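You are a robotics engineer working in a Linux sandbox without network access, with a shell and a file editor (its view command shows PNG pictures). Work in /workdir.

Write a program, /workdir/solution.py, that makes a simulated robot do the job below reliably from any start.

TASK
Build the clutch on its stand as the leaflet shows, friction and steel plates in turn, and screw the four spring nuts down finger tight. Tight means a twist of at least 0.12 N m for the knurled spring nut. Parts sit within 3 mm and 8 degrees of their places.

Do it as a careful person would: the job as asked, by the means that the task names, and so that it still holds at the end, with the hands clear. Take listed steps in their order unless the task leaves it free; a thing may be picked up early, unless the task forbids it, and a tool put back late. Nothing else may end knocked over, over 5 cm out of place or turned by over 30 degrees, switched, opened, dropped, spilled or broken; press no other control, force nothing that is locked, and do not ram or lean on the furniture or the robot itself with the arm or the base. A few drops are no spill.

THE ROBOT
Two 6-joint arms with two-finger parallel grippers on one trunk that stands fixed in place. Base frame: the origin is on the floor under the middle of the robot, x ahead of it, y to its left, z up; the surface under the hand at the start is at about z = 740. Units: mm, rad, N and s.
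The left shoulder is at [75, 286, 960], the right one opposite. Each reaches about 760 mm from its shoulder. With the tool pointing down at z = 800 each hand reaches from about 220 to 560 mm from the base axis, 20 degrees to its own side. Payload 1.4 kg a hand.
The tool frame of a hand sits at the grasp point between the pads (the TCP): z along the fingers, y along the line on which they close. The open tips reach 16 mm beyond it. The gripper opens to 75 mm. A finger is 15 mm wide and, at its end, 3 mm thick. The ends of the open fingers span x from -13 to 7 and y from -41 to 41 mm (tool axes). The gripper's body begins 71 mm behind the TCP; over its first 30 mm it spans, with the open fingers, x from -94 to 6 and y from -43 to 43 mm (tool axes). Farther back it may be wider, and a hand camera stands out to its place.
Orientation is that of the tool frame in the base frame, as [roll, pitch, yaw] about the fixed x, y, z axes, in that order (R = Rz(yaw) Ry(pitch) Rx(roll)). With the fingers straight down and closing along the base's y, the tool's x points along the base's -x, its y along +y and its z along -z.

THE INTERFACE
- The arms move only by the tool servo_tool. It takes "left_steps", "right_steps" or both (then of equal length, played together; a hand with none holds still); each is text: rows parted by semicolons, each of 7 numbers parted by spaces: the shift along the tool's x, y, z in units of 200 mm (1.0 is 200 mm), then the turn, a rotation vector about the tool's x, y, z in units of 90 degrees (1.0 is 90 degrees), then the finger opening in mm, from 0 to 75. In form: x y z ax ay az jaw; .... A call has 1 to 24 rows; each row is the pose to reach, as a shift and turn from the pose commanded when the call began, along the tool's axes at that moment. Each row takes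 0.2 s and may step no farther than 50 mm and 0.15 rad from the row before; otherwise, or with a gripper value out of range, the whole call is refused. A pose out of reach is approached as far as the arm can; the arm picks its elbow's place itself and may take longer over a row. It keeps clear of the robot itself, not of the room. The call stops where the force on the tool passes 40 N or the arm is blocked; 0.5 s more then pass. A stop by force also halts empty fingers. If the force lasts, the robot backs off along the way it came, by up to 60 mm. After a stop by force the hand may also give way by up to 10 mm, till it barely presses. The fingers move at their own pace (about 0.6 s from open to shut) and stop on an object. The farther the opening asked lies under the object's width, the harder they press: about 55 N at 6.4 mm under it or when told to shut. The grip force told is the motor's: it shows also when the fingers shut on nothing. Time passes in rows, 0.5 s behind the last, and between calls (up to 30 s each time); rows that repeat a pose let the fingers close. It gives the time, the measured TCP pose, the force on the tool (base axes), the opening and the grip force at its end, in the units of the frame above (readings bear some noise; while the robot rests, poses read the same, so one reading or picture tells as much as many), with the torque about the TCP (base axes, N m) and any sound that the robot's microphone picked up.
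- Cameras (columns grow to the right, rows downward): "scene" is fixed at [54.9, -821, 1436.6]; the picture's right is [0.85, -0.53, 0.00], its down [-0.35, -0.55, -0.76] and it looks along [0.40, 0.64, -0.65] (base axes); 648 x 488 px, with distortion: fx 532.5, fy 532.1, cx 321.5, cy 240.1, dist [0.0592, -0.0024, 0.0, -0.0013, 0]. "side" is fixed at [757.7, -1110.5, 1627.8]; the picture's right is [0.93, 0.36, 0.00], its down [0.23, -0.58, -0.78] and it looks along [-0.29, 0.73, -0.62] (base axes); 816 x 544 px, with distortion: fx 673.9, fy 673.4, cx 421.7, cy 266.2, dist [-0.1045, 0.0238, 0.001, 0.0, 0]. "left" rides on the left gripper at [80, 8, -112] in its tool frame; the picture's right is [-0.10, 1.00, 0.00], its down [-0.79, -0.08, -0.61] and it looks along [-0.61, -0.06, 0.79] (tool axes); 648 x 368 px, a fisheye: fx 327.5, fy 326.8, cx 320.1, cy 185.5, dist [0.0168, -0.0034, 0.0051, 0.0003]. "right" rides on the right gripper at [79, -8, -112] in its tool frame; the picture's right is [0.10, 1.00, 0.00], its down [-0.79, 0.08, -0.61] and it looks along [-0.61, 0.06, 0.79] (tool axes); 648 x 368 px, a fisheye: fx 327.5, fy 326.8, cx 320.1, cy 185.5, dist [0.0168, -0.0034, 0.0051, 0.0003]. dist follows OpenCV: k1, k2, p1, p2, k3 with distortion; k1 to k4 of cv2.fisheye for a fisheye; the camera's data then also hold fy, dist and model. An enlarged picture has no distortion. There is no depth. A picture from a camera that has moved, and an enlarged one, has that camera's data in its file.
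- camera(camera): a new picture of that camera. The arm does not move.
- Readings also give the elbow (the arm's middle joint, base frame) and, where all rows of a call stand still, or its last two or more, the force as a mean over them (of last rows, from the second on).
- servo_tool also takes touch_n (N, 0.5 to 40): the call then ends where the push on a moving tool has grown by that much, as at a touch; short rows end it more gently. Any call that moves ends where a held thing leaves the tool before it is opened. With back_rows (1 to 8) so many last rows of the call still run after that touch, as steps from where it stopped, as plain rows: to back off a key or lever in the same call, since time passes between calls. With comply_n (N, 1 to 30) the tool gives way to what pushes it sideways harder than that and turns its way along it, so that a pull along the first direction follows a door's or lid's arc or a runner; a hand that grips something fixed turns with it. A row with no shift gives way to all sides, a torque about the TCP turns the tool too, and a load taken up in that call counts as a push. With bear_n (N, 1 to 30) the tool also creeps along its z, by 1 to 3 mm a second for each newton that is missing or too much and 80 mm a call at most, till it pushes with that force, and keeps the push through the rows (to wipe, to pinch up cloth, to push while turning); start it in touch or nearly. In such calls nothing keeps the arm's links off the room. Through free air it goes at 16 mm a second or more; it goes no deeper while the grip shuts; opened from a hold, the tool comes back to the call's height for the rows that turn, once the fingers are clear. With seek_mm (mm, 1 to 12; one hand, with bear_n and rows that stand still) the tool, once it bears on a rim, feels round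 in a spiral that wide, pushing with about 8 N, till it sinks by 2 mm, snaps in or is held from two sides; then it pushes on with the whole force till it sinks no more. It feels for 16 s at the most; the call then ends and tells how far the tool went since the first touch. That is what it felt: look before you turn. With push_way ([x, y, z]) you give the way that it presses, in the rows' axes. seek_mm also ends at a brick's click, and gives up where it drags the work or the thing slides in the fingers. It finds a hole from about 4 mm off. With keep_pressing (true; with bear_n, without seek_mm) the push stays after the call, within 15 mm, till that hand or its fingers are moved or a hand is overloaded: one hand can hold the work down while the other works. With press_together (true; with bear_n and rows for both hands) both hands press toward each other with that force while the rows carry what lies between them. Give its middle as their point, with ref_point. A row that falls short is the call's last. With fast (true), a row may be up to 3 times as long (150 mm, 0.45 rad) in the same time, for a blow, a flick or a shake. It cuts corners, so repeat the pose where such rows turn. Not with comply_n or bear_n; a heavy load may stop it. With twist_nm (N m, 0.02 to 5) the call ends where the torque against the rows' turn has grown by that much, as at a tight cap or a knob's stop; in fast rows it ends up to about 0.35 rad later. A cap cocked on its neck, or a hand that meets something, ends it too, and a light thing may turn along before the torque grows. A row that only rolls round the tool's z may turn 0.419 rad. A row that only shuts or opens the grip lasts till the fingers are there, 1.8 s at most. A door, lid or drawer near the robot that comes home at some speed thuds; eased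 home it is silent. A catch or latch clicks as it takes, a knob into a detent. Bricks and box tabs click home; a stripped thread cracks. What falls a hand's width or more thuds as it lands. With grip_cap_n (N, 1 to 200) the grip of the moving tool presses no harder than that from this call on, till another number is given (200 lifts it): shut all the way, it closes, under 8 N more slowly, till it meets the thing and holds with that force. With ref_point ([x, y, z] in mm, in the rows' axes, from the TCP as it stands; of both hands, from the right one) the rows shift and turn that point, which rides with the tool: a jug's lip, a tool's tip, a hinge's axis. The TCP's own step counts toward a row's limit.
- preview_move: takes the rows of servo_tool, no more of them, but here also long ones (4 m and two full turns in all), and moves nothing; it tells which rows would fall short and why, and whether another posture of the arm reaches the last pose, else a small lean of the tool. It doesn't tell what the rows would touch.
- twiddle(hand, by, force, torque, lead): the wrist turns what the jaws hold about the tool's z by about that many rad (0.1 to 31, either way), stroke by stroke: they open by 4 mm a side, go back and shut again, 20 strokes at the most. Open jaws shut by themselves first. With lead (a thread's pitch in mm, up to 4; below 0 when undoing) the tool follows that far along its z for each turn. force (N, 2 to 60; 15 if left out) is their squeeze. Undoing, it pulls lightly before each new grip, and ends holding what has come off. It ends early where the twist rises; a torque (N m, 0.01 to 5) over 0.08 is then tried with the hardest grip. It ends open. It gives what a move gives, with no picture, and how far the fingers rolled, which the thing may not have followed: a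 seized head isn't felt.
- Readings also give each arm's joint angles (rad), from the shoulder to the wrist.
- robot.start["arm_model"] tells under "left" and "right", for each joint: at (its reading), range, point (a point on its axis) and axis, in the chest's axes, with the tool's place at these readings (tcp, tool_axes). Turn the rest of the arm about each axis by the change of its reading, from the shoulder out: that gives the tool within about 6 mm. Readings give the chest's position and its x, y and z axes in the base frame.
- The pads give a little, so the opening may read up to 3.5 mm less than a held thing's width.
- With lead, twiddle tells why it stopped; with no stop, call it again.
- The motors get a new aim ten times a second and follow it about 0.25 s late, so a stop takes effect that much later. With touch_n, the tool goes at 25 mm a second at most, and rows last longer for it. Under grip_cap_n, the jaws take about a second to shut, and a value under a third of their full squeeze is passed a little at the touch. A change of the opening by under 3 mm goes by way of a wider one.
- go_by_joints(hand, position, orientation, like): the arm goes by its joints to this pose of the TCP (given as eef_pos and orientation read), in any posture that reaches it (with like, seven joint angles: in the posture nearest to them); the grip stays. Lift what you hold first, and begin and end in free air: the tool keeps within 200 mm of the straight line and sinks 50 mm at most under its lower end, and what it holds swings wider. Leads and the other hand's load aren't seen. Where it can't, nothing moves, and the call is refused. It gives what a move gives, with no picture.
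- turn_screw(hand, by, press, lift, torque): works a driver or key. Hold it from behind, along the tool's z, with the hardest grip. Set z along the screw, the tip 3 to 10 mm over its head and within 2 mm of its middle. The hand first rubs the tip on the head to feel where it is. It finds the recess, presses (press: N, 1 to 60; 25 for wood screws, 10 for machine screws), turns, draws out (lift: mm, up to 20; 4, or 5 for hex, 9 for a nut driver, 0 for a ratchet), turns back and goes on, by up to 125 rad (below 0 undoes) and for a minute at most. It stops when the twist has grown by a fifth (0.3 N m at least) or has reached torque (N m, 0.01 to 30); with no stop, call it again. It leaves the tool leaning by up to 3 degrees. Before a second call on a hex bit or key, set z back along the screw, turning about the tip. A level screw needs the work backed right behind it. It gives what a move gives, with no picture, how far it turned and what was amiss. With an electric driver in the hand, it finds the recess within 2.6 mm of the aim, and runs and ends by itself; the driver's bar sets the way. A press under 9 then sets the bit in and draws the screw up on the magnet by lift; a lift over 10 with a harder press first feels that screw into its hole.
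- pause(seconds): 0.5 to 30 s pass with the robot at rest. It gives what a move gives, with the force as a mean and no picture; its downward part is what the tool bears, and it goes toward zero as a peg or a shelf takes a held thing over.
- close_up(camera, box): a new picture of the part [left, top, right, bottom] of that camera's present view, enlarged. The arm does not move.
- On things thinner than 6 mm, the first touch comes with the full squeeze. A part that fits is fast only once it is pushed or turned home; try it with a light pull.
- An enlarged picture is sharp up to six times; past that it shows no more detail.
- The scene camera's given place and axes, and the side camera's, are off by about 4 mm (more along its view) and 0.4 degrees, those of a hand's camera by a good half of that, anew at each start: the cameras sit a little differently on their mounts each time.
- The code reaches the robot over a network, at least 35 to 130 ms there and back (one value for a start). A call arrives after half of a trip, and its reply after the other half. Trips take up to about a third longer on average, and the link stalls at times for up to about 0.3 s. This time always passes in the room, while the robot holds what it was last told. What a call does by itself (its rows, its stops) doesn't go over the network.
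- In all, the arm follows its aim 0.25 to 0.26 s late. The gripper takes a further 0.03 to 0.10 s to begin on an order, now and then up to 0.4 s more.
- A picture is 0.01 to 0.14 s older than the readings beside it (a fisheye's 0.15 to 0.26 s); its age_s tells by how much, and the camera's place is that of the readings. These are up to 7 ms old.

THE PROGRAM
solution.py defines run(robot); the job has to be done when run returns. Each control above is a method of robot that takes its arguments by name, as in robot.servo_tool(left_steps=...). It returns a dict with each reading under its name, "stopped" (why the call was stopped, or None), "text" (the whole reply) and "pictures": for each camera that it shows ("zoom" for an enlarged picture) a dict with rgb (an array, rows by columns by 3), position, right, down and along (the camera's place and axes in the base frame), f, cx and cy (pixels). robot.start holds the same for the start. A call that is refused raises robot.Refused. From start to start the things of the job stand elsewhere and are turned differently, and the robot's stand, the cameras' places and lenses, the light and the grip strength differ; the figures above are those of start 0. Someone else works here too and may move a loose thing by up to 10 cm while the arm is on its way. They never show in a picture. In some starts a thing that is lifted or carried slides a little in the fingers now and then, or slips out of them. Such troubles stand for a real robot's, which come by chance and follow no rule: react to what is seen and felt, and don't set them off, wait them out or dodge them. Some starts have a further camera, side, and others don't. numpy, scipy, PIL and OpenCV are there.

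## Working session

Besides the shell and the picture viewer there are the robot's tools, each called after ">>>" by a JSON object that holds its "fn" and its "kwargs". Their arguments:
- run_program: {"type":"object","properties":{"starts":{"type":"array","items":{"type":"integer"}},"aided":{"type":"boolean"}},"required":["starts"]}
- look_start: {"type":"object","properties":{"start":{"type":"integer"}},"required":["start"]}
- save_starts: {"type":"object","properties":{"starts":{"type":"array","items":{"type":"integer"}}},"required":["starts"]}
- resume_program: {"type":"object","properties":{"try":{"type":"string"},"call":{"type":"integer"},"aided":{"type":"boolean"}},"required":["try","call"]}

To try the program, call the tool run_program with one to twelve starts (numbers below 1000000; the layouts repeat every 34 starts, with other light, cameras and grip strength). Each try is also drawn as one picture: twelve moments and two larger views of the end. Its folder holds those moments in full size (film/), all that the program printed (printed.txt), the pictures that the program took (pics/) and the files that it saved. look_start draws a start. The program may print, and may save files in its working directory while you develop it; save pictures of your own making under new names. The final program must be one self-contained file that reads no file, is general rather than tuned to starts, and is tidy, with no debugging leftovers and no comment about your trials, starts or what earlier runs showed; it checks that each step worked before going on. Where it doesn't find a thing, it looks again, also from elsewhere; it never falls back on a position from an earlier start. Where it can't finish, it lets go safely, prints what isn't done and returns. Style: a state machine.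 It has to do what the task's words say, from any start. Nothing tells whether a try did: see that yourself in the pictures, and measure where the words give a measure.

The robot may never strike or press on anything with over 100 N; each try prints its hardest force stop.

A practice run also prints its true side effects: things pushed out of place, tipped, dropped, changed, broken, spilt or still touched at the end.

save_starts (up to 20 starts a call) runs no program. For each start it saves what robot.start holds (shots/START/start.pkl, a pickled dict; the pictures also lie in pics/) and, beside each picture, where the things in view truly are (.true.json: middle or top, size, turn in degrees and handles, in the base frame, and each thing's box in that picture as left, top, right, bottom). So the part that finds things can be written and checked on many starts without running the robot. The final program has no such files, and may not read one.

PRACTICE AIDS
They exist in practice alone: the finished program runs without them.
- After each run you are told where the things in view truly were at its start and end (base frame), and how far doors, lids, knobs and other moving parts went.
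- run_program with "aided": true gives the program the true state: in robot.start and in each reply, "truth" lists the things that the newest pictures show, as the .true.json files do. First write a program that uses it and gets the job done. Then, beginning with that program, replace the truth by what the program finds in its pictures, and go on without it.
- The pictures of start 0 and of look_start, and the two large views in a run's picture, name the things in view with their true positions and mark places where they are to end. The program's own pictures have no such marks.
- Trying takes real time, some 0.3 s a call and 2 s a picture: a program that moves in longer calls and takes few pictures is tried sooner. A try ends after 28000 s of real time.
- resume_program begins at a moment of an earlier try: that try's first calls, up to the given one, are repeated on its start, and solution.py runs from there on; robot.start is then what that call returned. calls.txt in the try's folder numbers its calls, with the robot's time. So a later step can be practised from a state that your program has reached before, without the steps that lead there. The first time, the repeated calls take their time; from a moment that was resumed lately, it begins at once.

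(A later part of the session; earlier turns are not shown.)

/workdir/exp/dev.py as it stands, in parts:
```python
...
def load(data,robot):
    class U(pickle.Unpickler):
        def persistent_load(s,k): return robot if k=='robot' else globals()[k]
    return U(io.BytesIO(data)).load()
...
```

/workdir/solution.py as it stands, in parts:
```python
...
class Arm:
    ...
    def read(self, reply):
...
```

```bash
cd /workdir; cat src/f_plan.py src/g_rig.py; cat build.py exp/dev.py exp/k1.py
```

```text
# ---------------------------------------------------------------------------
# Planning: how to take hold of a part, and how to hold it over its place.
# ---------------------------------------------------------------------------

TILTS = -25, -12, 0, 15, 30, 45
GAP = 5.5       # between each open finger and the part that it is about to take
LET_GO = 2.5    # between each finger and the part that it has let go of


class Grasp:
    """A tool pose in a part's frame, and the part's width between the pads."""

    def __init__(self, part, tool, width):
        self.local, self.width = inv(part.T) @ tool, width
        self.opening = min(75, width + 2 * GAP)


def hand_tilt(T):
    return np.arctan2(-T[..., 2, 0], -T[..., 2, 2]) / DEG


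def hand_yaw(T):
    return np.arctan2(-T[..., 0, 1], T[..., 1, 1]) / DEG


def grasps(part):
    """The ways to pinch a part as it lies."""
    kind, found = part.kind, []
    if kind in (FRICTION_PLATE, STEEL_PLATE):
        rims = [(0, 39.8, 54.9), (22.5, 39.8, 49.5)] if kind is FRICTION_PLATE else [(15, 36.2, 49.4), (0, 39.4, 49.4)]
        holds = [(carry(spin(a), ((inner + outer) / 2, 0, kind.pinch)), a + turn, outer - inner)
                 for first, inner, outer in rims for a in np.arange(first, 360, kind.period) for turn in (-90, 90)]
    else:
        turns = np.arange(45, 360, 90) if kind is HUB else np.arange(0, 360, 15)
        holds = [(EZ * kind.pinch, a, kind.width) for a in turns]
    for point, turn, width in holds:
        for tilt in TILTS:
            tool = part.T @ hand_pose(point, turn, tilt) @ pose(-pinch_point(tilt, kind.reach))
            found.append(Grasp(part, tool, width))
    return found


def rate(room, arm, poses, opening, **options):
    """How good each tool pose is: by clearance, reach to spare and an easy posture. Below 0 it won't do."""
    poses = np.array(poses)
    spare = arm.solve(poses)[1]
    rating = np.full(len(poses), -10.0)
    able = spare > 0
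    if able.any():
        poses = poses[able]
        opening = np.broadcast_to(opening, len(able))[able]
        space = np.zeros(len(poses))
        for jaw in set(opening):
            space[opening == jaw] = room.space(poses[opening == jaw], hand_points(jaw), **options)
        askew = np.abs(wrap(hand_yaw(poses) - arm.bearing(poses[0, :3, 3]))) / 60 + np.abs(hand_tilt(poses) - 22) / 25
        rating[able] = np.where(space > 0, 2 + 3 * np.minimum(space, 3) + np.minimum(spare[able], 12) / 4 - askew, space - 1)
    return rating


# ---------------------------------------------------------------------------
# The two arms in the room: getting about, and learning how the arms sit.
# ---------------------------------------------------------------------------

class Rig:
    SIGHT = np.array([-np.sin(22 * DEG), 0, np.cos(22 * DEG)])  # the camera's clearest way past the fingertips

    def __init__(self, robot):
        self.robot = robot
        self.arms = self.right, self.left = Arm(robot, "right"), Arm(robot, "left")
        self.arm = self.left
        self.room = Room(pose((480, 0, 766)))
        self.held = self.hold = None
        self.sightings = []

    def points(self, jaw=None):
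        """Points on the hand and on what it holds."""
        points = hand_points(max(jaw or 0, self.arm.opening))
        return np.vstack([points, carry(self.hold, self.held.skin())]) if self.held else points

    def go(self, goal, jaw=None):
        self.arm.rush(self.room.route(self.arm, goal, self.points(jaw)), jaw)

    def use(self, arm):
        """Changes to that arm, and parks the other one at its side."""
        if arm is not self.arm:
            side = 1 if self.arm is self.left else -1
            self.go(hand_pose((200, 560 * side, 1000), 60 * side))
            self.arm = arm

    def first_clear(self, poses, jaw=None, needed=10):
        for T in np.array(poses)[self.arm.solve(poses)[1] > 0]:
            if self.room.space(T, self.points(jaw))[0] > needed:
                return T
        raise Trouble("no clear pose within reach")

    def face(self, point, distance, yaw=None, tilt=5, jaw=None):
        """Brings the camera to look at a point from that far, about as yaw and tilt say."""
        bearing = self.arm.bearing(point)
        yaw = bearing if yaw is None else yaw
        stances = [(far, share, more) for far in (1, 1.15, 0.88, 1.35) for share in (0, 0.3, 0.6, 1)
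                   for more in (0, 10, -10, 20, -20, 30, 40) if -30 < tilt + more < 50]
        stances.sort(key=lambda s: 6 * abs(s[0] - 1) + 1.5 * s[1] + abs(s[2]) / 20)
        self.go(self.first_clear([
            hand_pose(point, yaw + share * wrap(bearing - yaw), tilt + more)
            @ pose(-self.arm.mount[:3, 3] - far * distance * self.SIGHT) for far, share, more in stances], jaw), jaw)

    def find_stand(self):
        """Looks over the bench for the stand's red base."""
        for x, y in ((480, 0), (480, -220), (480, 220), (330, -110), (330, 110), (620, 0)):
            self.face(np.array([x, y, 766.0]), 380)
            view = self.arm.look()
            red = view.rgb[..., 0] > 1.55 * view.rgb[..., 1:].max(2) + 5
            _, _, boxes, centres = cv2.connectedComponentsWithStats(red.astype(np.uint8))
            for k in np.argsort(-boxes[1:, 4])[:2] + 1:
                guess = pose(view.at_height(centres[k], 766)[0])
                fit = locate(view, alone(STAND), guess, [30, 30, 12, 6, 6, 20], 30, range(-40, 50, 10), 2.5, 8)
                if fit.match > 0.3 and fit.count > 150:
                    self.room.stand = pose(fit.T[:3, 3]) @ spin(wrap(yaw_of(fit.T), 90))
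                    return
        raise Trouble("the stand is not to be seen")

    def calibrate(self):
        """Views the stand from several postures, to learn how far the links lie from their readings."""
        arm, count = self.arm, 0
        stances = (0, 10, 0), (-35, 20, 10), (35, 20, -10), (0, -10, 0), (-50, 0, -15), (50, 0, 15), (0, 35, 0)
        for yaw, tilt, lean in stances:
            stand = self.room.stand
            poses = np.array([hand_pose(stand[:3, 3], arm.bearing(stand[:3, 3]) + yaw * k, tilt + more, lean * k)
                              @ pose((x, 0, -z)) for more in (0, 10, 20) for k in (1, 0.6)
                              for x, z in ((40, 135), (60, 190))])
            q, spare = arm.solve(poses)
            if spare.max() <= 0:
                continue
            arm.rush([q[np.argmax(spare > 0)]])
            view = arm.look(stand[:3, 3] + 10 * EZ, 125 if count < 2 else 100)
            rough = scan(view, alone(STAND), [stand @ spin(a) for a in (-6, 0, 6)], 70, 3, 2)[:3]
            fit = best_of(refine([view], alone(STAND), f.T, f.T, [20, 20, 20, 5, 5, 5], (24, 16, 10, 6, 3, 2, 2))
                          for f in rough)
            if fit.match > 0.3:
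                count += 1
                self.sightings.append((arm, arm.links, inv(view.eye) @ fit.T))
                self.adjust()
        if count < 3:
            raise Trouble("the %s camera does not see the stand well" % arm.side)

    def adjust(self):
        """Chooses the arms' errors and the stand's place so that all sightings of it agree."""
        def residuals(x):
            stand, errors = pose(x[18:21]) @ spin(x[21]), []
            for arm, links, seen in self.sightings:
                own = x[:9] if arm is self.right else x[9:18]
                T = pose(own[6:]) @ arm.chain.tool(links + own[:6] * DEG) @ arm.mount @ seen
                errors.append(step_to(stand, T) / ([2] * 3 + [0.4 * DEG] * 3))
            return np.r_[np.ravel(errors), x[:18] / np.tile([1, 1, 1, 4, 4, 4, 3, 3, 3], 2)]

        first = [np.r_[arm.offsets / DEG, arm.shift] for arm in self.arms]
        x = least_squares(residuals, np.r_[first[0], first[1], self.room.stand[:3, 3], yaw_of(self.room.stand)],
                          loss="soft_l1").x
        for arm, own in zip(self.arms, (x[:9], x[9:18])):
            arm.offsets, arm.shift = own[:6] * DEG, own[6:]
        self.room.stand = pose(x[18:21]) @ spin(x[21])
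import sys,glob
s=''.join(open(f).read() for f in sorted(glob.glob('/workdir/src/[a-z]_*.py')))
for f in sys.argv[1:]: s+=open(f).read()
open('/workdir/solution.py','w').write(s)


import pickle,os,base64,zlib,io,time
np.set_printoptions(precision=1,suppress=True,linewidth=220)
class Rec:
    """logs calls; n counts them as calls.txt does"""
    def __init__(s,r,n=0): s.r=r; s.start=r.start; s.Refused=r.Refused; s.n=n; s.t=0; s.truth=r.start.get('truth'); s.log=[]
    def __getattr__(s,name):
        if name.startswith('__'): raise AttributeError
        def call(**kw):
            r=getattr(s.r,name)(**kw); s.n+=1; s.t=r.get('t',s.t); s.last=r
            if r.get('pictures') and r.get('truth'): s.truth=r['truth']
            if r.get('stopped'): print('  [%d] stopped:'%s.n,r['stopped'])
            return r
        return call
def dump(job,name):
    rob=job.robot
    class P(pickle.Pickler):
        def persistent_id(s,o):
            if o is rob: return 'robot'
            if isinstance(o,(Kind,Shape)): return [k for k,v in globals().items() if v is o][0]
            if isinstance(o,type) and o.__name__ in globals() and o.__module__==Kind.__module__: return o.__name__
    b=io.BytesIO(); P(b,2).dump(job); open(name,'wb').write(b.getvalue())
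def load(data,robot):
    class U(pickle.Unpickler):
        def persistent_load(s,k): return robot if k=='robot' else globals()[k]
    return U(io.BytesIO(data)).load()
def overlay(view,items,name):
    im=np.clip(view.rgb*1.2,0,255).astype(np.uint8)
    for body,T in items:
        P,px,n=view.outline(body,T)
        if not len(P): continue
        off,st=view.nearest_edges(px,n,2)
        for u,o,s in zip(px,off,st):
            x,y=np.round(u).astype(int); im[y:y+2,x:x+2]=(0,255,0) if s>0 and abs(o)<1.0 else (255,0,255)
    cv2.imwrite(name+'.jpg',im[...,::-1])
def show(T): return step_to(np.eye(4),T)/[1,1,1,DEG,DEG,DEG]


def run(robot):
    robot=Rec(robot); g=Rig(robot); D=[]; TR={}; t0=time.time()
    def snap(tag,*a,**kw):
        v=g.arm.look(*a); p=robot.last['pictures']['zoom']
        for t in robot.truth: TR[(t['name'],tuple(np.round(np.array(t['centre'])/8)))]=t
        D.append(dict(tag=tag,png=cv2.imencode('.png',p['rgb'])[1],f=v.f,cx=v.centre[0],cy=v.centre[1],eye=v.eye,true_eye=eye_of(p),tool=g.arm.tool,opening=g.arm.opening,side=g.arm.side,**kw)); return v
    print([a.find_fingers() for a in g.arms])
    g.arm=g.right; g.use(g.left); g.find_stand(); print('found',show(g.room.stand),robot.n)
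    for arm,ys in ((g.left,(400,190)),(g.right,(0,-230,-460))):
        g.use(arm); g.calibrate(); S=g.room.stand[:3,3]; g.room.leaflet=S[0]+150
        for k,y in enumerate(ys):
            for x in (-215,10)[::(-1)**k]:
                g.face(S+[x,y,-16],370,0,0); snap('survey')
    print(show(g.room.stand),len(g.sightings),[np.r_[a.offsets/DEG,a.shift] for a in g.arms],robot.n,robot.t,time.time()-t0)
    T=list(TR.values()); w=[t for t in T if t['name']=='thrust washer'][0]['centre']
    S0=np.array([w[0]+187,w[1]-112,766.]); off=g.room.stand[:3,3]-S0; print('off',off)
    for t in T:
        if max(t['size'])>60: g.room.bumps.append(ring(0,58,0,t['foot_top_z'][1]+off[2],*(t['centre']+off)[:2]))
    odd=sorted([t for t in T if max(t['size'])<60],key=lambda t:-(t['tilt']>5)*2-(t['centre'][2]<754)-(t['name'][0] in 'lbr'))[:8]
    for t in sorted(odd,key=lambda t:t['centre'][1]):
        c=t['centre']+off
        try:
            g.use(g.left if c[1]>30 else g.right); g.face(c,200,jaw=40); snap('close',c,60,t=t)
        except Trouble as e: print('no look',t['name'],c,e)
    pickle.dump(dict(D=D,S=g.room.stand,off=off,truth=T),open('k1.pkl','wb')); print(robot.n,robot.t,time.time()-t0)
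```

```bash
cd /workdir; cat exp/h1.py exp/h2.py exp/h4.py; cat lib.py sheet.py
```

```text
NAMES={'bronze bush':BUSH,'clutch basket':BASKET,'thrust washer':WASHER,'clutch hub':HUB,'friction plate':FRICTION_PLATE,'steel plate':STEEL_PLATE,'pressure plate':PRESSURE_PLATE,'release bearing':BEARING,'clutch spring':SPRING,'lifter pin':PIN,'knurled spring nut':NUT}
def calibrate(arms,obs,S0):
    def res(x):
        S=pose(x[18:21])@spin(x[21]); r=[]
        for k,a in enumerate(arms):
            o=[(l,M) for s,l,M in obs if s==a.side]
            if not o: continue
            T=pose(x[9*k+6:9*k+9])@a.chain.tool(np.array([l for l,_ in o])+x[9*k:9*k+6]*DEG)@a.mount
            r+=[step_to(S,t@M)/[2,2,2,.4*DEG,.4*DEG,.4*DEG] for t,(_,M) in zip(T,o)]
        return np.r_[np.ravel(r),x[:18]/np.tile([1,1,1,4,4,4,3,3,3],2)]
    x=least_squares(res,np.r_[np.zeros(18),S0[:3,3],0],loss='soft_l1').x
    for k,a in enumerate(arms): a.offsets=x[9*k:9*k+6]*DEG; a.shift=x[9*k+6:9*k+9]
    return pose(x[18:21])@spin(x[21]),x
class J:
    def setup(s,robot):
        s.robot=robot; TR=robot.start['truth']
        s.R=R=Arm(robot,'right'); s.L=L=Arm(robot,'left'); arms=[R,L]
        print(R.find_fingers(),L.find_fingers())
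        w=[t for t in TR if t['name']=='thrust washer'][0]['centre']
        S=S0=pose([w[0]+187,w[1]-112,762.]); obs=[]
        def go(a,Ts):
            q,ok=a.solve(Ts); ok=ok>0
            if not ok.any(): return False
            a.rush([q[ok.argmax()]]); return True
        for a,b in ((L,R),(R,L)):
            b.rush(b.angles_for([s.parking(b)]))
            az=a.bearing(S[:3,3])
            for yaw,tilt,lean in ((0,10,0),(-35,20,10),(35,20,-10),(0,-10,0),(-50,0,-15),(50,0,15),(0,35,0)):
                if not go(a,[hand_pose(S[:3,3],az+yaw*k,tilt+dt,lean*k)@pose([-x,0,-z]) for dt in(0,10,20) for k in (1,.6) for x,z in ((-40,135),(-60,190))]): continue
                v=a.look(S[:3,3]+[0,0,10],125 if len([o for o in obs if o[0]==a.side])<2 else 100)
                c=scan(v,alone(STAND),[S@spin(y) for y in (-6,0,6)],70,3)[0]
                f=refine([v],alone(STAND),c.T,c.T,[20,20,20,5,5,5],(24,16,10,6,3,2,2))
                if f.match>0.3: obs.append((a.side,a.links,inv(v.eye)@f.T)); S,x=calibrate(arms,obs,S)
        s.room=room=Room(S); s.arm=R; G=S@inv(S0); print('S',show(G),S[:3,3])
        room.board=S[0,3]-225,S[0,3]+95,S[1,3]-440,S[1,3]+430; room.leaflet=S[0,3]+150
        for t in TR:
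            k=NAMES[t['name']]
            room.loose.append(Part(k,G@pose(np.array(t['centre'])-[0,0,k.height/2])@spin(t['yaw'])))
        s.step=0; s.k=0
    def parking(s,a):
        k=1 if a.side=='left' else -1
        return hand_pose([200,k*560,1000],yaw=k*60)
def run(robot):
    robot=Rec(robot); j=J(); j.setup(robot); dump(j,'state.pkl'); print('calls',robot.n,robot.t)
    print(os.getcwd(),os.path.exists('/workdir/lib.py'))


# kind, seat, entry, release
STEPS=[(BUSH,10,42.5,10),(BASKET,10,30,10),(WASHER,28,42.5,32.5),(HUB,19,40,19),(FRICTION_PLATE,22.75,44,42),(STEEL_PLATE,25.75,44,42.5),(FRICTION_PLATE,27.5,44,42),(STEEL_PLATE,30.5,44,42.5),(FRICTION_PLATE,32.3,44,42),(PRESSURE_PLATE,35.3,71.3,57),(BEARING,47.5,53,51)]+[(SPRING,42.3,71.3,44)]*4+[(NUT,59.75,71.3,71)]*4
GATE={BUSH:39,BASKET:28.5,WASHER:39,HUB:30,FRICTION_PLATE:38.5,STEEL_PLATE:39,PRESSURE_PLATE:71.3,BEARING:52.3,SPRING:71.3,NUT:71.3}
TOL={BASKET:1.5,SPRING:1.5,PRESSURE_PLATE:1.2,WASHER:1.2,FRICTION_PLATE:1.0,STEEL_PLATE:1.0}
class K(J):
    def pic(s,v,items,tag):
        s.k+=1; name='%03d_%s'%(s.k,tag.replace(' ','')); overlay(v,items,name)
        pickle.dump(dict(rgb=s.robot.last['pictures']['zoom']['rgb'],f=v.f,cx=v.centre[0],cy=v.centre[1],eye=v.eye,tool=s.arm.tool,opening=s.arm.opening,Ts=[T for _,T in items],built=[(p.kind.name,p.T) for p in s.room.built],stand=s.room.stand,truth=s.robot.truth),open(name+'.pk','wb'))
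    def points(s,jaw=None):
        P=hand_points(s.arm.opening if jaw is None else max(jaw,s.arm.opening))
        return P if s.held is None else np.vstack([P,carry(s.hold,s.held.skin())])
    def go(s,goal,jaw=None): s.arm.rush(s.room.route(s.arm,goal,s.points(jaw)),jaw)
    def use(s,arm):
        if arm is not s.arm: s.go(s.parking(s.arm)); print('  parked',s.arm.tool[:3,3],(s.arm.aim-s.arm.q)/DEG,'next was',arm.tool[:3,3],(arm.aim-arm.q)/DEG); arm.read(s.robot.last); print('   now',arm.tool[:3,3]); s.arm=arm
    def first(s,poses,jaw=None,need=8):
        ok=(s.arm.solve(poses)[1]>0)&(s.room.space(poses,s.points(jaw))>need)
        if not ok.any(): raise Trouble('no vantage')
        return poses[ok.argmax()]
    def vantage(s,tool,d,jaw=None):
        return s.first([pose(unit(EZ*(1-k)-tool[:3,2]*k)*d*m)@tool for m in (1,1.3,1.6) for k in (.6,.9,.3,0)]+[hand_pose(tool[:3,3],s.arm.bearing(tool[:3,3]),t)@pose([0,0,-d]) for t in (15,30,45)],jaw)
    def mate(s,kind):
        b={p.kind:p for p in s.room.built}
        return b.get({FRICTION_PLATE:BASKET,STEEL_PLATE:HUB,PRESSURE_PLATE:HUB,SPRING:HUB,NUT:HUB,BEARING:PRESSURE_PLATE,PIN:BEARING,BASKET:BUSH}.get(kind))
    def seat(s,step):
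        kind,z=STEPS[step][:2]; m=s.mate(kind); S=s.room.stand
        T=inv(S)@m.T if m else np.eye(4)
        T=S@pose([*T[:2,3],z])@spin(yaw_of(T))
        if kind in(SPRING,NUT): T=T@pose([*POSTS[sum(p.kind is kind for p in s.room.built)],0])
        return T
    def places(s,arm,step,hold,width):
        kind,z,entry,release=STEPS[step]
        turns=np.arange(0,360,15 if kind in(BASKET,) else kind.period or 15)
        tools=np.array([raised(s.seat(step),release-z)@spin(a)@inv(hold) for a in turns])
        r=rate(s.room,arm,[raised(T,4*(kind in(FRICTION_PLATE,STEEL_PLATE))) for T in tools],width+2*LET_GO)
        r[arm.solve([raised(T,entry-release+10) for T in tools])[1]<0]=-10
        return turns[r.argmax()],r.max()
    def plan(s,step):
        kind=STEPS[step][0]; best=(0,)
        for part in [p for p in s.room.loose if p.kind is kind]:
            G=grasps(part)
            for arm in (s.R,s.L):
                r=rate(s.room,arm,[part.T@g.local for g in G],[g.opening for g in G])
                for i in np.argsort(-r)[:25]:
                    if r[i]<=max(0,best[0]): break
                    turn,rp=s.places(arm,step,inv(G[i].local),G[i].width)
                    sc=min(r[i],rp+2)-(arm is not s.arm) if rp>0 else 0
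                    if sc>best[0]: best=(sc,arm,part,G[i])
        if len(best)==1: raise Trouble('no plan')
        return best[1:]
    def assembly(s):
        S=s.room.stand
        return alone(STAND)+[(p.kind.shape,inv(S)@p.T) for p in s.room.built]
    def measure(s,part,tag,doubt,span=12,turns=(0,),others=()):
        k=part.kind; v=s.arm.look(part.middle,k.radius+span+4); v.blockers+=list(others); b=alone(k.shape)
        f=locate(v,b,part.T,doubt,span,turns,1 if k.large else .5)
        s.pic(v,[(b,f.T)],tag+k.name); print('  %s m=%.2f'%(tag,f.match),step_to(part.T,f.T)/[1,1,1,DEG,DEG,DEG]); return f
    def pick(s,arm,part,g):
        s.use(arm); k=part.kind; tool=part.T@g.local
        print('%d %s %s yaw %.0f tilt %.0f'%(s.step,k.name,arm.side,hand_yaw(tool),hand_tilt(tool)),'call',s.robot.n)
        V=s.vantage(tool,75 if k.large else 45,g.opening); s.go(V,g.opening); e=arm.tool[:3,3]-V[:3,3]; print('  rush',e,'settle',arm.settle(V,tries=1))
        f=s.measure(part,'see',[10,10,4,1,1,10],15,(-6,0,6) if k.period else (0,))
        part.T=pose(f.T[:3,3])@spin(yaw_of(f.T)); tool=part.T@g.local
        up=min(14,k.height-k.pinch+k.reach+4)
        for i in range(4):
            e1=arm.settle(arm.tool_at(arm.nodded(arm.angles_for([tool])[0],up)),(1.5,2),tries=2)
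            f=s.measure(part,'hover',[3,3,2,1,1,3],5); part.T=pose(f.T[:3,3])@spin(yaw_of(f.T)); tool=part.T@g.local
            gap=arm.tool[2,3]-tool[2,3]; e1=step_to(tool,arm.tool_at(arm.nodded(arm.links,-gap)))[:3]
            if norm(e1[:2])<1.8: break
        e2=[arm.dip(gap+.5)-gap]
        gap=arm.tool[2,3]-tool[2,3]
        if gap>1: e2.append(arm.dip(gap,False)-gap)
        e2=np.array(e2)
        arm.grip(max(0,g.width-10)); at=arm.tool
        print('  down',e1,e2,'shut',arm.tool[:3,3]-tool[:3,3],arm.opening,arm.squeeze)
        if arm.opening<g.width-4: s.measure(part,'missed',[3,3,2,1,1,3],5); raise Trouble('missed')
        s.room.loose.remove(part); s.held=part; s.hold=inv(at)@part.T; s.width=g.width
        U=s.first([pose([-d*np.cos(hand_yaw(tool)*DEG),-d*np.sin(hand_yaw(tool)*DEG),45])@tool for d in (0,10,20,30)],need=-5)
        arm.rush(arm.angles_for([U])); e=arm.glide(U); arm.sag=(arm.angles_for([U])[0]-arm.links)*k.large; print('  lift',e,arm.force)
        s.inhand()
    def inhand(s):
        part=s.held; part.T=s.arm.tool@s.hold
        f=s.measure(part,'hand',[3,3,3,4,4,4],4); s.hold=inv(s.arm.tool)@f.T
    def true(s,k): return [ (t['centre'],t['yaw'],t['tilt']) for t in s.robot.truth if NAMES[t['name']] is k and norm(np.array(t['centre'][:2])-s.room.stand[:2,3])<60][-1:]
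    def site(s,tag='site',doubt=[5,5,5,1,1,1],radius=85):
        S=s.room.stand; v=s.arm.look(S[:3,3]+EZ*25,radius)
        if s.held: v.blockers.append((s.held.kind.shape,s.arm.tool@s.hold))
        b=s.assembly(); f=locate(v,b,S,doubt,2*doubt[0],tries=3)
        s.pic(v,[(b,f.T)],tag); print('  %s m=%.2f'%(tag,f.match),step_to(S,f.T)/[1,1,1,DEG,DEG,DEG]); s.room.shift(f.T); return v
    def place(s):
        arm=s.arm; part=s.held; k,z,entry,release=STEPS[s.step]
        turn,r=s.places(arm,s.step,s.hold,s.width)
        at=lambda h: raised(s.seat(s.step),h-z)@spin(turn)@inv(s.hold)
        top=max([42.5]+[p.T[2,3]-s.room.stand[2,3]+p.kind.height for p in s.room.built])
        H=at(top+(25 if k.large else 14)); print('  place r=%.1f yaw %.0f tilt %.0f'%(r,hand_yaw(H),hand_tilt(H)),'call',s.robot.n)
        if k in(BASKET,HUB,PRESSURE_PLATE): H=s.first([pose(-H[:3,2]*b)@H@pose([0,d,0]) for b in (0,20,40) for d in (115,-115)])
        s.go(H); arm.settle(H,tries=1); s.inhand(); s.site()
        if k in(BASKET,HUB,PRESSURE_PLATE): arm.settle(at(top+20),tries=1)
        gate=GATE[k]; bias=np.zeros(3); aims=[]
        hs=np.arange(release-3*(k in(FRICTION_PLATE,STEEL_PLATE)),release+15,.5); sp=s.room.space([at(h) for h in hs],hand_points(s.width+2*LET_GO))
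        release=hs[np.argmax(sp>1.2)] if (sp>1.2).any() else release; print('  release',release,sp.max())
        if k in(FRICTION_PLATE,STEEL_PLATE): gate=release-2.5
        if k is BEARING: gate=release-1.5
        for attempt in range(3):
            for i in range(6):
                aims.append(at(gate)[:3,3]); P=arm.tool_at(arm.nodded(arm.angles_for([pose(bias+np.mean(aims[-3:] if i else aims[-1:],0)-aims[-1])@at(gate)])[0],3.5)); arm.settle(P,(9,9),tries=1)
                if i==0: arm.settle(P,(1,1.5),tries=2); aims=[]
                s.site('align',[1.5,1.5,1,.3,.3,.5],70 if k.large else 60)
                N=arm.tool_at(arm.nodded(arm.links,at(gate)[2,3]-arm.tool[2,3])); m=step_to(pose(bias)@at(gate)@s.hold,N@s.hold)/[1,1,1,DEG,DEG,DEG]
                gap=arm.tool[2,3]-at(gate)[2,3]; print('    miss',m,'gap %.1f'%gap,s.true(k))
                if norm(m[:2])<TOL.get(k,.8) and gap>1: break
            if release>gate+1:
                h=release; e=[]; break
            d=arm.dip(gap+7); print('    dip %.1f gap %.1f'%(d,gap),arm.force); s.site('dipped',[1.5,1.5,1,.3,.3,.5],70); h=gate+arm.tool[2,3]-at(gate)[2,3]; print('    h %.1f'%h,s.true(k)); e=[]
            if h<gate-2: break
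            arm.glide(raised(arm.tool,5)); bias=(1.2 if attempt==0 else -1.2)*carry(spin(hand_yaw(P)),EX)
        if h>release+1:
            e.append(arm.glide(at(release-1),pace=4)); h=release-1+e[-1][2]
        print('  down',*e,'h',h,arm.force)
        arm.grip(s.width+2*LET_GO); s.held=None; arm.sag=np.zeros(6)
        tool=arm.tool; arm.glide(raised(tool,max(top,entry)-h+5)); part.T=s.seat(s.step)@spin(turn)
        V=s.vantage(raised(tool,10),70); s.go(V)
        s.room.built.append(part); v=s.site('after'); s.room.built.pop()
        v.neighbours=[(sh,s.room.stand@T) for sh,T in s.assembly()]
        f=best_of(locate(v,alone(k.shape),raised(part.T,d),[3,3,3,3,3,4],5,tries=3) for d in np.arange(0,gate-z+6,5)); s.pic(v,[(alone(k.shape),f.T)],'built'+k.name)
        print('  built m=%.2f n=%d'%(f.match,f.count),show(inv(s.room.stand)@f.T),[ (t['centre'],t['yaw'],t['tilt']) for t in s.robot.truth if NAMES[t['name']] is k and norm(np.array(t['centre'][:2])-s.room.stand[:2,3])<60])
        if abs((inv(s.room.stand)@f.T)[2,3]-z)>2.5: raise Trouble('not built')
        if k.period: part.T=part.T@spin(yaw_of(inv(part.T)@f.T))
        s.room.built.append(part); s.step+=1
def resume(robot,path,cls=K):
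    robot=Rec(robot); j=load(open(path,'rb').read(),robot); j.__class__=cls; robot.n=j.__dict__.get('n',26); j.__dict__.setdefault('held',None); return j
def save(j): j.n=j.robot.n; dump(j,'s%d.pkl'%j.n)
def run(robot):
    j=resume(robot,'/workdir/runs/025_start0/s349.pkl'); j.room.board=(j.room.board[0]-6,)+j.room.board[1:]
    while j.step<15:
        j.pick(*j.plan(j.step)); j.place(); save(j)
    j.room.loose+=[Part(NUT,pose([380,-20,751.]))]; j.pick(*j.plan(j.step)); save(j)


def nuts(j): return [(t['centre'],t['yaw'],t['tilt']) for t in j.robot.truth if 'nut' in t['name'] and t['centre'][2]>800]
def over_stud(j,tol=.7):
    s=j; arm=j.arm; k=NUT; s.step=15; z=59.75; gate=71.9
    seat=lambda: s.seat(15)@pose([-POSTS[0][0],-POSTS[0][1],0])@pose([*POSTS[0],0])
    yaw0=arm.bearing(seat()[:3,3])+s.start_yaw
    turn=yaw0-hand_yaw(seat()@inv(s.hold))
    at=lambda h: raised(seat(),h-z)@spin(turn)@inv(s.hold)
    H=at(86); s.go(H); arm.settle(H,tries=1); s.inhand(); s.site(); aims=[]
    for i in range(7):
        aims.append(at(gate)[:3,3]); P=arm.tool_at(arm.nodded(arm.angles_for([pose(np.mean(aims[-3:],0)-aims[-1])@at(gate)])[0],3.5)); arm.settle(P,(9,9),tries=1,gain=.3)
        if i==0: arm.settle(P,(1,1.5),tries=2); aims=[]
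        s.site('align',[1.5,1.5,1,.3,.3,.5],60)
        N=arm.tool_at(arm.nodded(arm.links,at(gate)[2,3]-arm.tool[2,3])); m=step_to(at(gate)@s.hold,N@s.hold)/[1,1,1,DEG,DEG,DEG]
        gap=arm.tool[2,3]-at(gate)[2,3]; print('    miss',m,'gap %.1f'%gap,nuts(j))
        if norm(m[:2])<tol and gap>1: break
    d=arm.dip(gap+6); print('    dip %.1f gap %.1f'%(d,gap),arm.force); s.site('dipped',[1.5,1.5,1,.3,.3,.5],60); print('    h %.1f'%(gate+arm.tool[2,3]-at(gate)[2,3]),nuts(j))
    return at
def take_nut(j,tilt):
    part=Part(NUT,pose([378,-20,751.])); j.room.loose.append(part)
    G=[g for g in grasps(part) if abs(hand_tilt(part.T@g.local)-tilt)<1]
    r=rate(j.room,j.R,[part.T@g.local for g in G],G[0].opening); j.step=15
    j.pick(j.R,part,G[r.argmax()])
def swing(arm,base,centre,a,b,pace=17):
    angles=np.linspace(a,b,int(np.ceil(abs(b-a)/pace))+1)
    path=arm.angles_for([pose(centre)@spin(t)@pose(-centre)@base for t in angles])
    ways=np.clip(np.gradient(path,axis=0)/(0.4*DEG),-1,1)
    return list(path+ways*arm.FRICTION)
def run(robot):
    j=resume(robot,'/workdir/runs/027_start0/s422.pkl'); arm=j.arm; j.start_yaw=60
    np.set_printoptions(precision=2)
    take_nut(j,0); at=over_stud(j,.9); save(j); j.held=None
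    h=68; A=140; centre=(at(h)@j.hold)[:3,3]
    def report(tag):
        T=arm.tool; print(tag,'t %.0f'%j.robot.t,'pos',(T@j.hold)[:3,3]-centre,'yaw %.0f'%hand_yaw(T),'open %.1f sq %.0f'%(arm.opening,arm.squeeze),'F',arm.force,'tz %.2f'%arm.torque[2],'lag %.2f'%((arm.aim-arm.q)[5]/DEG),[l for l in j.robot.last['text'].split('\n') if 'sound' in l])
    f=swing(arm,at(h-1),centre,0,-A); print(arm.send(f[1:]+f[-1:],13.5,fast=True)); report('first')
    for k in range(30):
        if k%2==0:
            v=arm.look(centre,40); z=nuts(j); print('    ',z); j.pic(v,[],'nut')
            if z: h=z[0][0][2]-5.9-766.3
        b=swing(arm,at(h),centre,-A,0); f=swing(arm,at(h),centre,0,-A)
        mid=(b[-1]+f[0])/2
        rows=[arm.aim]+b[1:]+[mid,mid]+f[1:]+f[-1:]; jaws=[25]*(len(b)+1)+[13.5]*(len(f)+1)
        st=arm.send(rows,jaws,fast=True); report('s%d %s'%(k,st))
        if st: break
        if abs(arm.torque[2])>.3 and h<62: k+=100; n=getattr(j,'tight',0); j.tight=n+1
        if getattr(j,'tight',0)>2: break
    v=arm.look(centre,40); print('    ',nuts(j)); j.pic(v,[],'nut')
"""dev: exec the source modules into one namespace, plus drawing helpers"""
import glob as _g
for _f in sorted(_g.glob('/workdir/src/[a-z]_*.py')): exec(compile(open(_f).read(),_f,'exec'))
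import pickle,sys,time,json,glob,os
from sheet import sheet
np.set_printoptions(precision=2,suppress=True,linewidth=200)
def draw(view,items,up=1,gain=1.0):
    im=np.clip(view.rgb*gain,0,255).astype(np.uint8)
    if up!=1: im=cv2.resize(im,None,fx=up,fy=up,interpolation=cv2.INTER_CUBIC)
    for body,T in items:
        P,px,n=view.outline(body,T)
        if not len(P): continue
        off,st=view.nearest_edges(px,n,2)
        for u,o,s in zip(px,off,st):
            c=(0,255,0) if s>0 and abs(o)<1.0 else (255,0,255)
            x,y=np.round((u+0.5)*up-0.5).astype(int); im[y:y+1+(up>1),x:x+1+(up>1)]=c
    return im
def one(shape): return [(shape,np.eye(4))]
def tune(build,params,data,doubt=[20,20,20,5,5,5],steps=(1.0,0.5,0.25),fixed=(),others=None):
    """data: list of [view,T]; coordinate search of the dimensions"""
    def total(p,keep=False):
        try: b=one(build(**p)); s=0
        except Exception: return 0
        for x in data:
            f=refine([x[0]],b,x[1],x[1],doubt,(3,2)); s+=f.match
            if keep: x[1]=f.T
        return s/len(data)
    best=total(params,True)
    for st in steps:
        for k in params:
            if k in fixed: continue
            for sg in (1,-1):
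                moved=False
                for _ in range(4):
                    p=dict(params); p[k]+=sg*st; s=total(p)
                    if s>best+1e-4: params=p; best=s; moved=True
                    else: break
                if moved: break
            best=total(params,True)
    print('%.3f'%best,{k:round(v,2) for k,v in params.items()},flush=True)
    return params
def pk(run,n):
    f=glob.glob(f'/workdir/runs/{run:03d}_*/{n:03d}_*.pk')[0]; d=pickle.load(open(f,'rb'))
    d['view']=View(d,d['eye'],[(sh,d['tool']@T) for sh,T in fingers(d['opening'])+alone(PALM)]); d['name']=f.split('/')[-1][4:-3]; return d
def show(T): return step_to(np.eye(4),T)/[1,1,1,DEG,DEG,DEG]
import sys, numpy as np
from PIL import Image, ImageDraw
def sheet(files, out, cols=3, scale=1.0, labels=None):
    ims=[Image.open(f).convert('RGB') if isinstance(f,str) else Image.fromarray(f) for f in files]
    ims=[i.resize((int(i.width*scale),int(i.height*scale)),Image.LANCZOS) for i in ims]
    w=max(i.width for i in ims); h=max(i.height for i in ims)
    rows=(len(ims)+cols-1)//cols
    S=Image.new('RGB',(w*cols,h*rows))
    d=ImageDraw.Draw(S)
    for k,i in enumerate(ims):
        S.paste(i,((k%cols)*w,(k//cols)*h))
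        l=labels[k] if labels else (files[k][-28:] if isinstance(files[k],str) else str(k))
        d.text(((k%cols)*w+3,(k//cols)*h+3),str(l),fill=(255,255,0))
    S.save(out)
if __name__=='__main__':
    sheet(sys.argv[4:],sys.argv[1],int(sys.argv[2]),float(sys.argv[3]))
```

```bash
cd /workdir; cat > exp/v1.py <<'E'
import pickle,sys,cv2,numpy as np
d=pickle.load(open(sys.argv[1]+'/k1.pkl','rb'))
ims=[]
for k,e in enumerate(d['D']):
    im=cv2.imdecode(e['png'],1)[...,::-1]
    cv2.imwrite('v/k_%s_%02d.png'%(e['tag'],k),im); print(k,e['tag'],im.shape,round(e['f']),e['eye'][:3,3].round(),e.get('t',{}).get('name'))
E
python3 exp/v1.py runs/030_start7; cat runs/030_start7/printed.txt; python3 sheet.py v/s.png 5 0.4 v/k_survey_*.png; diff <(python3 - <<'E'
import glob
print(''.join(open(f).read() for f in sorted(glob.glob('/workdir/src/[a-z]_*.py')))+open('exp/dev.py').read()+open('exp/k1.py').read(),end='')
E
) solution.py && echo same
```

```text
0 survey (648, 648, 3) 456 [ 262.  243. 1093.] None
1 survey (648, 648, 3) 456 [ 380.  241. 1023.] None
2 survey (648, 648, 3) 456 [ 379.   64. 1024.] None
3 survey (648, 648, 3) 456 [ 204.   32. 1061.] None
4 survey (648, 648, 3) 456 [ 257. -170. 1094.] None
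5 survey (648, 648, 3) 456 [ 372. -169. 1021.] None
6 survey (648, 648, 3) 456 [ 369. -400. 1021.] None
7 survey (648, 648, 3) 456 [ 252. -399. 1091.] None
8 survey (648, 648, 3) 456 [ 200. -631. 1059.] None
9 survey (648, 648, 3) 456 [ 329. -629.  974.] None
10 close (648, 648, 3) 950 [ 528. -335.  867.] lifter pin
11 close (648, 648, 3) 968 [ 432. -304.  928.] release bearing
12 close (648, 648, 3) 946 [ 278. -253.  924.] clutch spring
13 close (648, 648, 3) 966 [ 286. -137.  924.] clutch spring
14 close (648, 648, 3) 960 [ 275. -125.  926.] clutch spring
15 close (648, 648, 3) 953 [ 496. -124.  867.] clutch spring
16 close (648, 648, 3) 973 [ 344. -109.  933.] thrust washer
17 close (648, 648, 3) 960 [295. -52. 925.] bronze bush
[True, True]
found [ 587.9 -127.3  763.1    0.     0.     5.6] 5
[ 607.3 -168.8  763.8    0.     0.    -0.9] 11 [array([-0.6, -0.3,  0.6, -1. ,  0.8, -1.6,  1.1,  0.2,  0.3]), array([ 1. ,  0.1,  0. , -2.9,  0.7, -2.5, -1.1, -0.2, -0.3])] 48 57.9 61.45130920410156
off [ 7.3 -8.8 -2.2]
64 73.6 80.94652032852173
same
```

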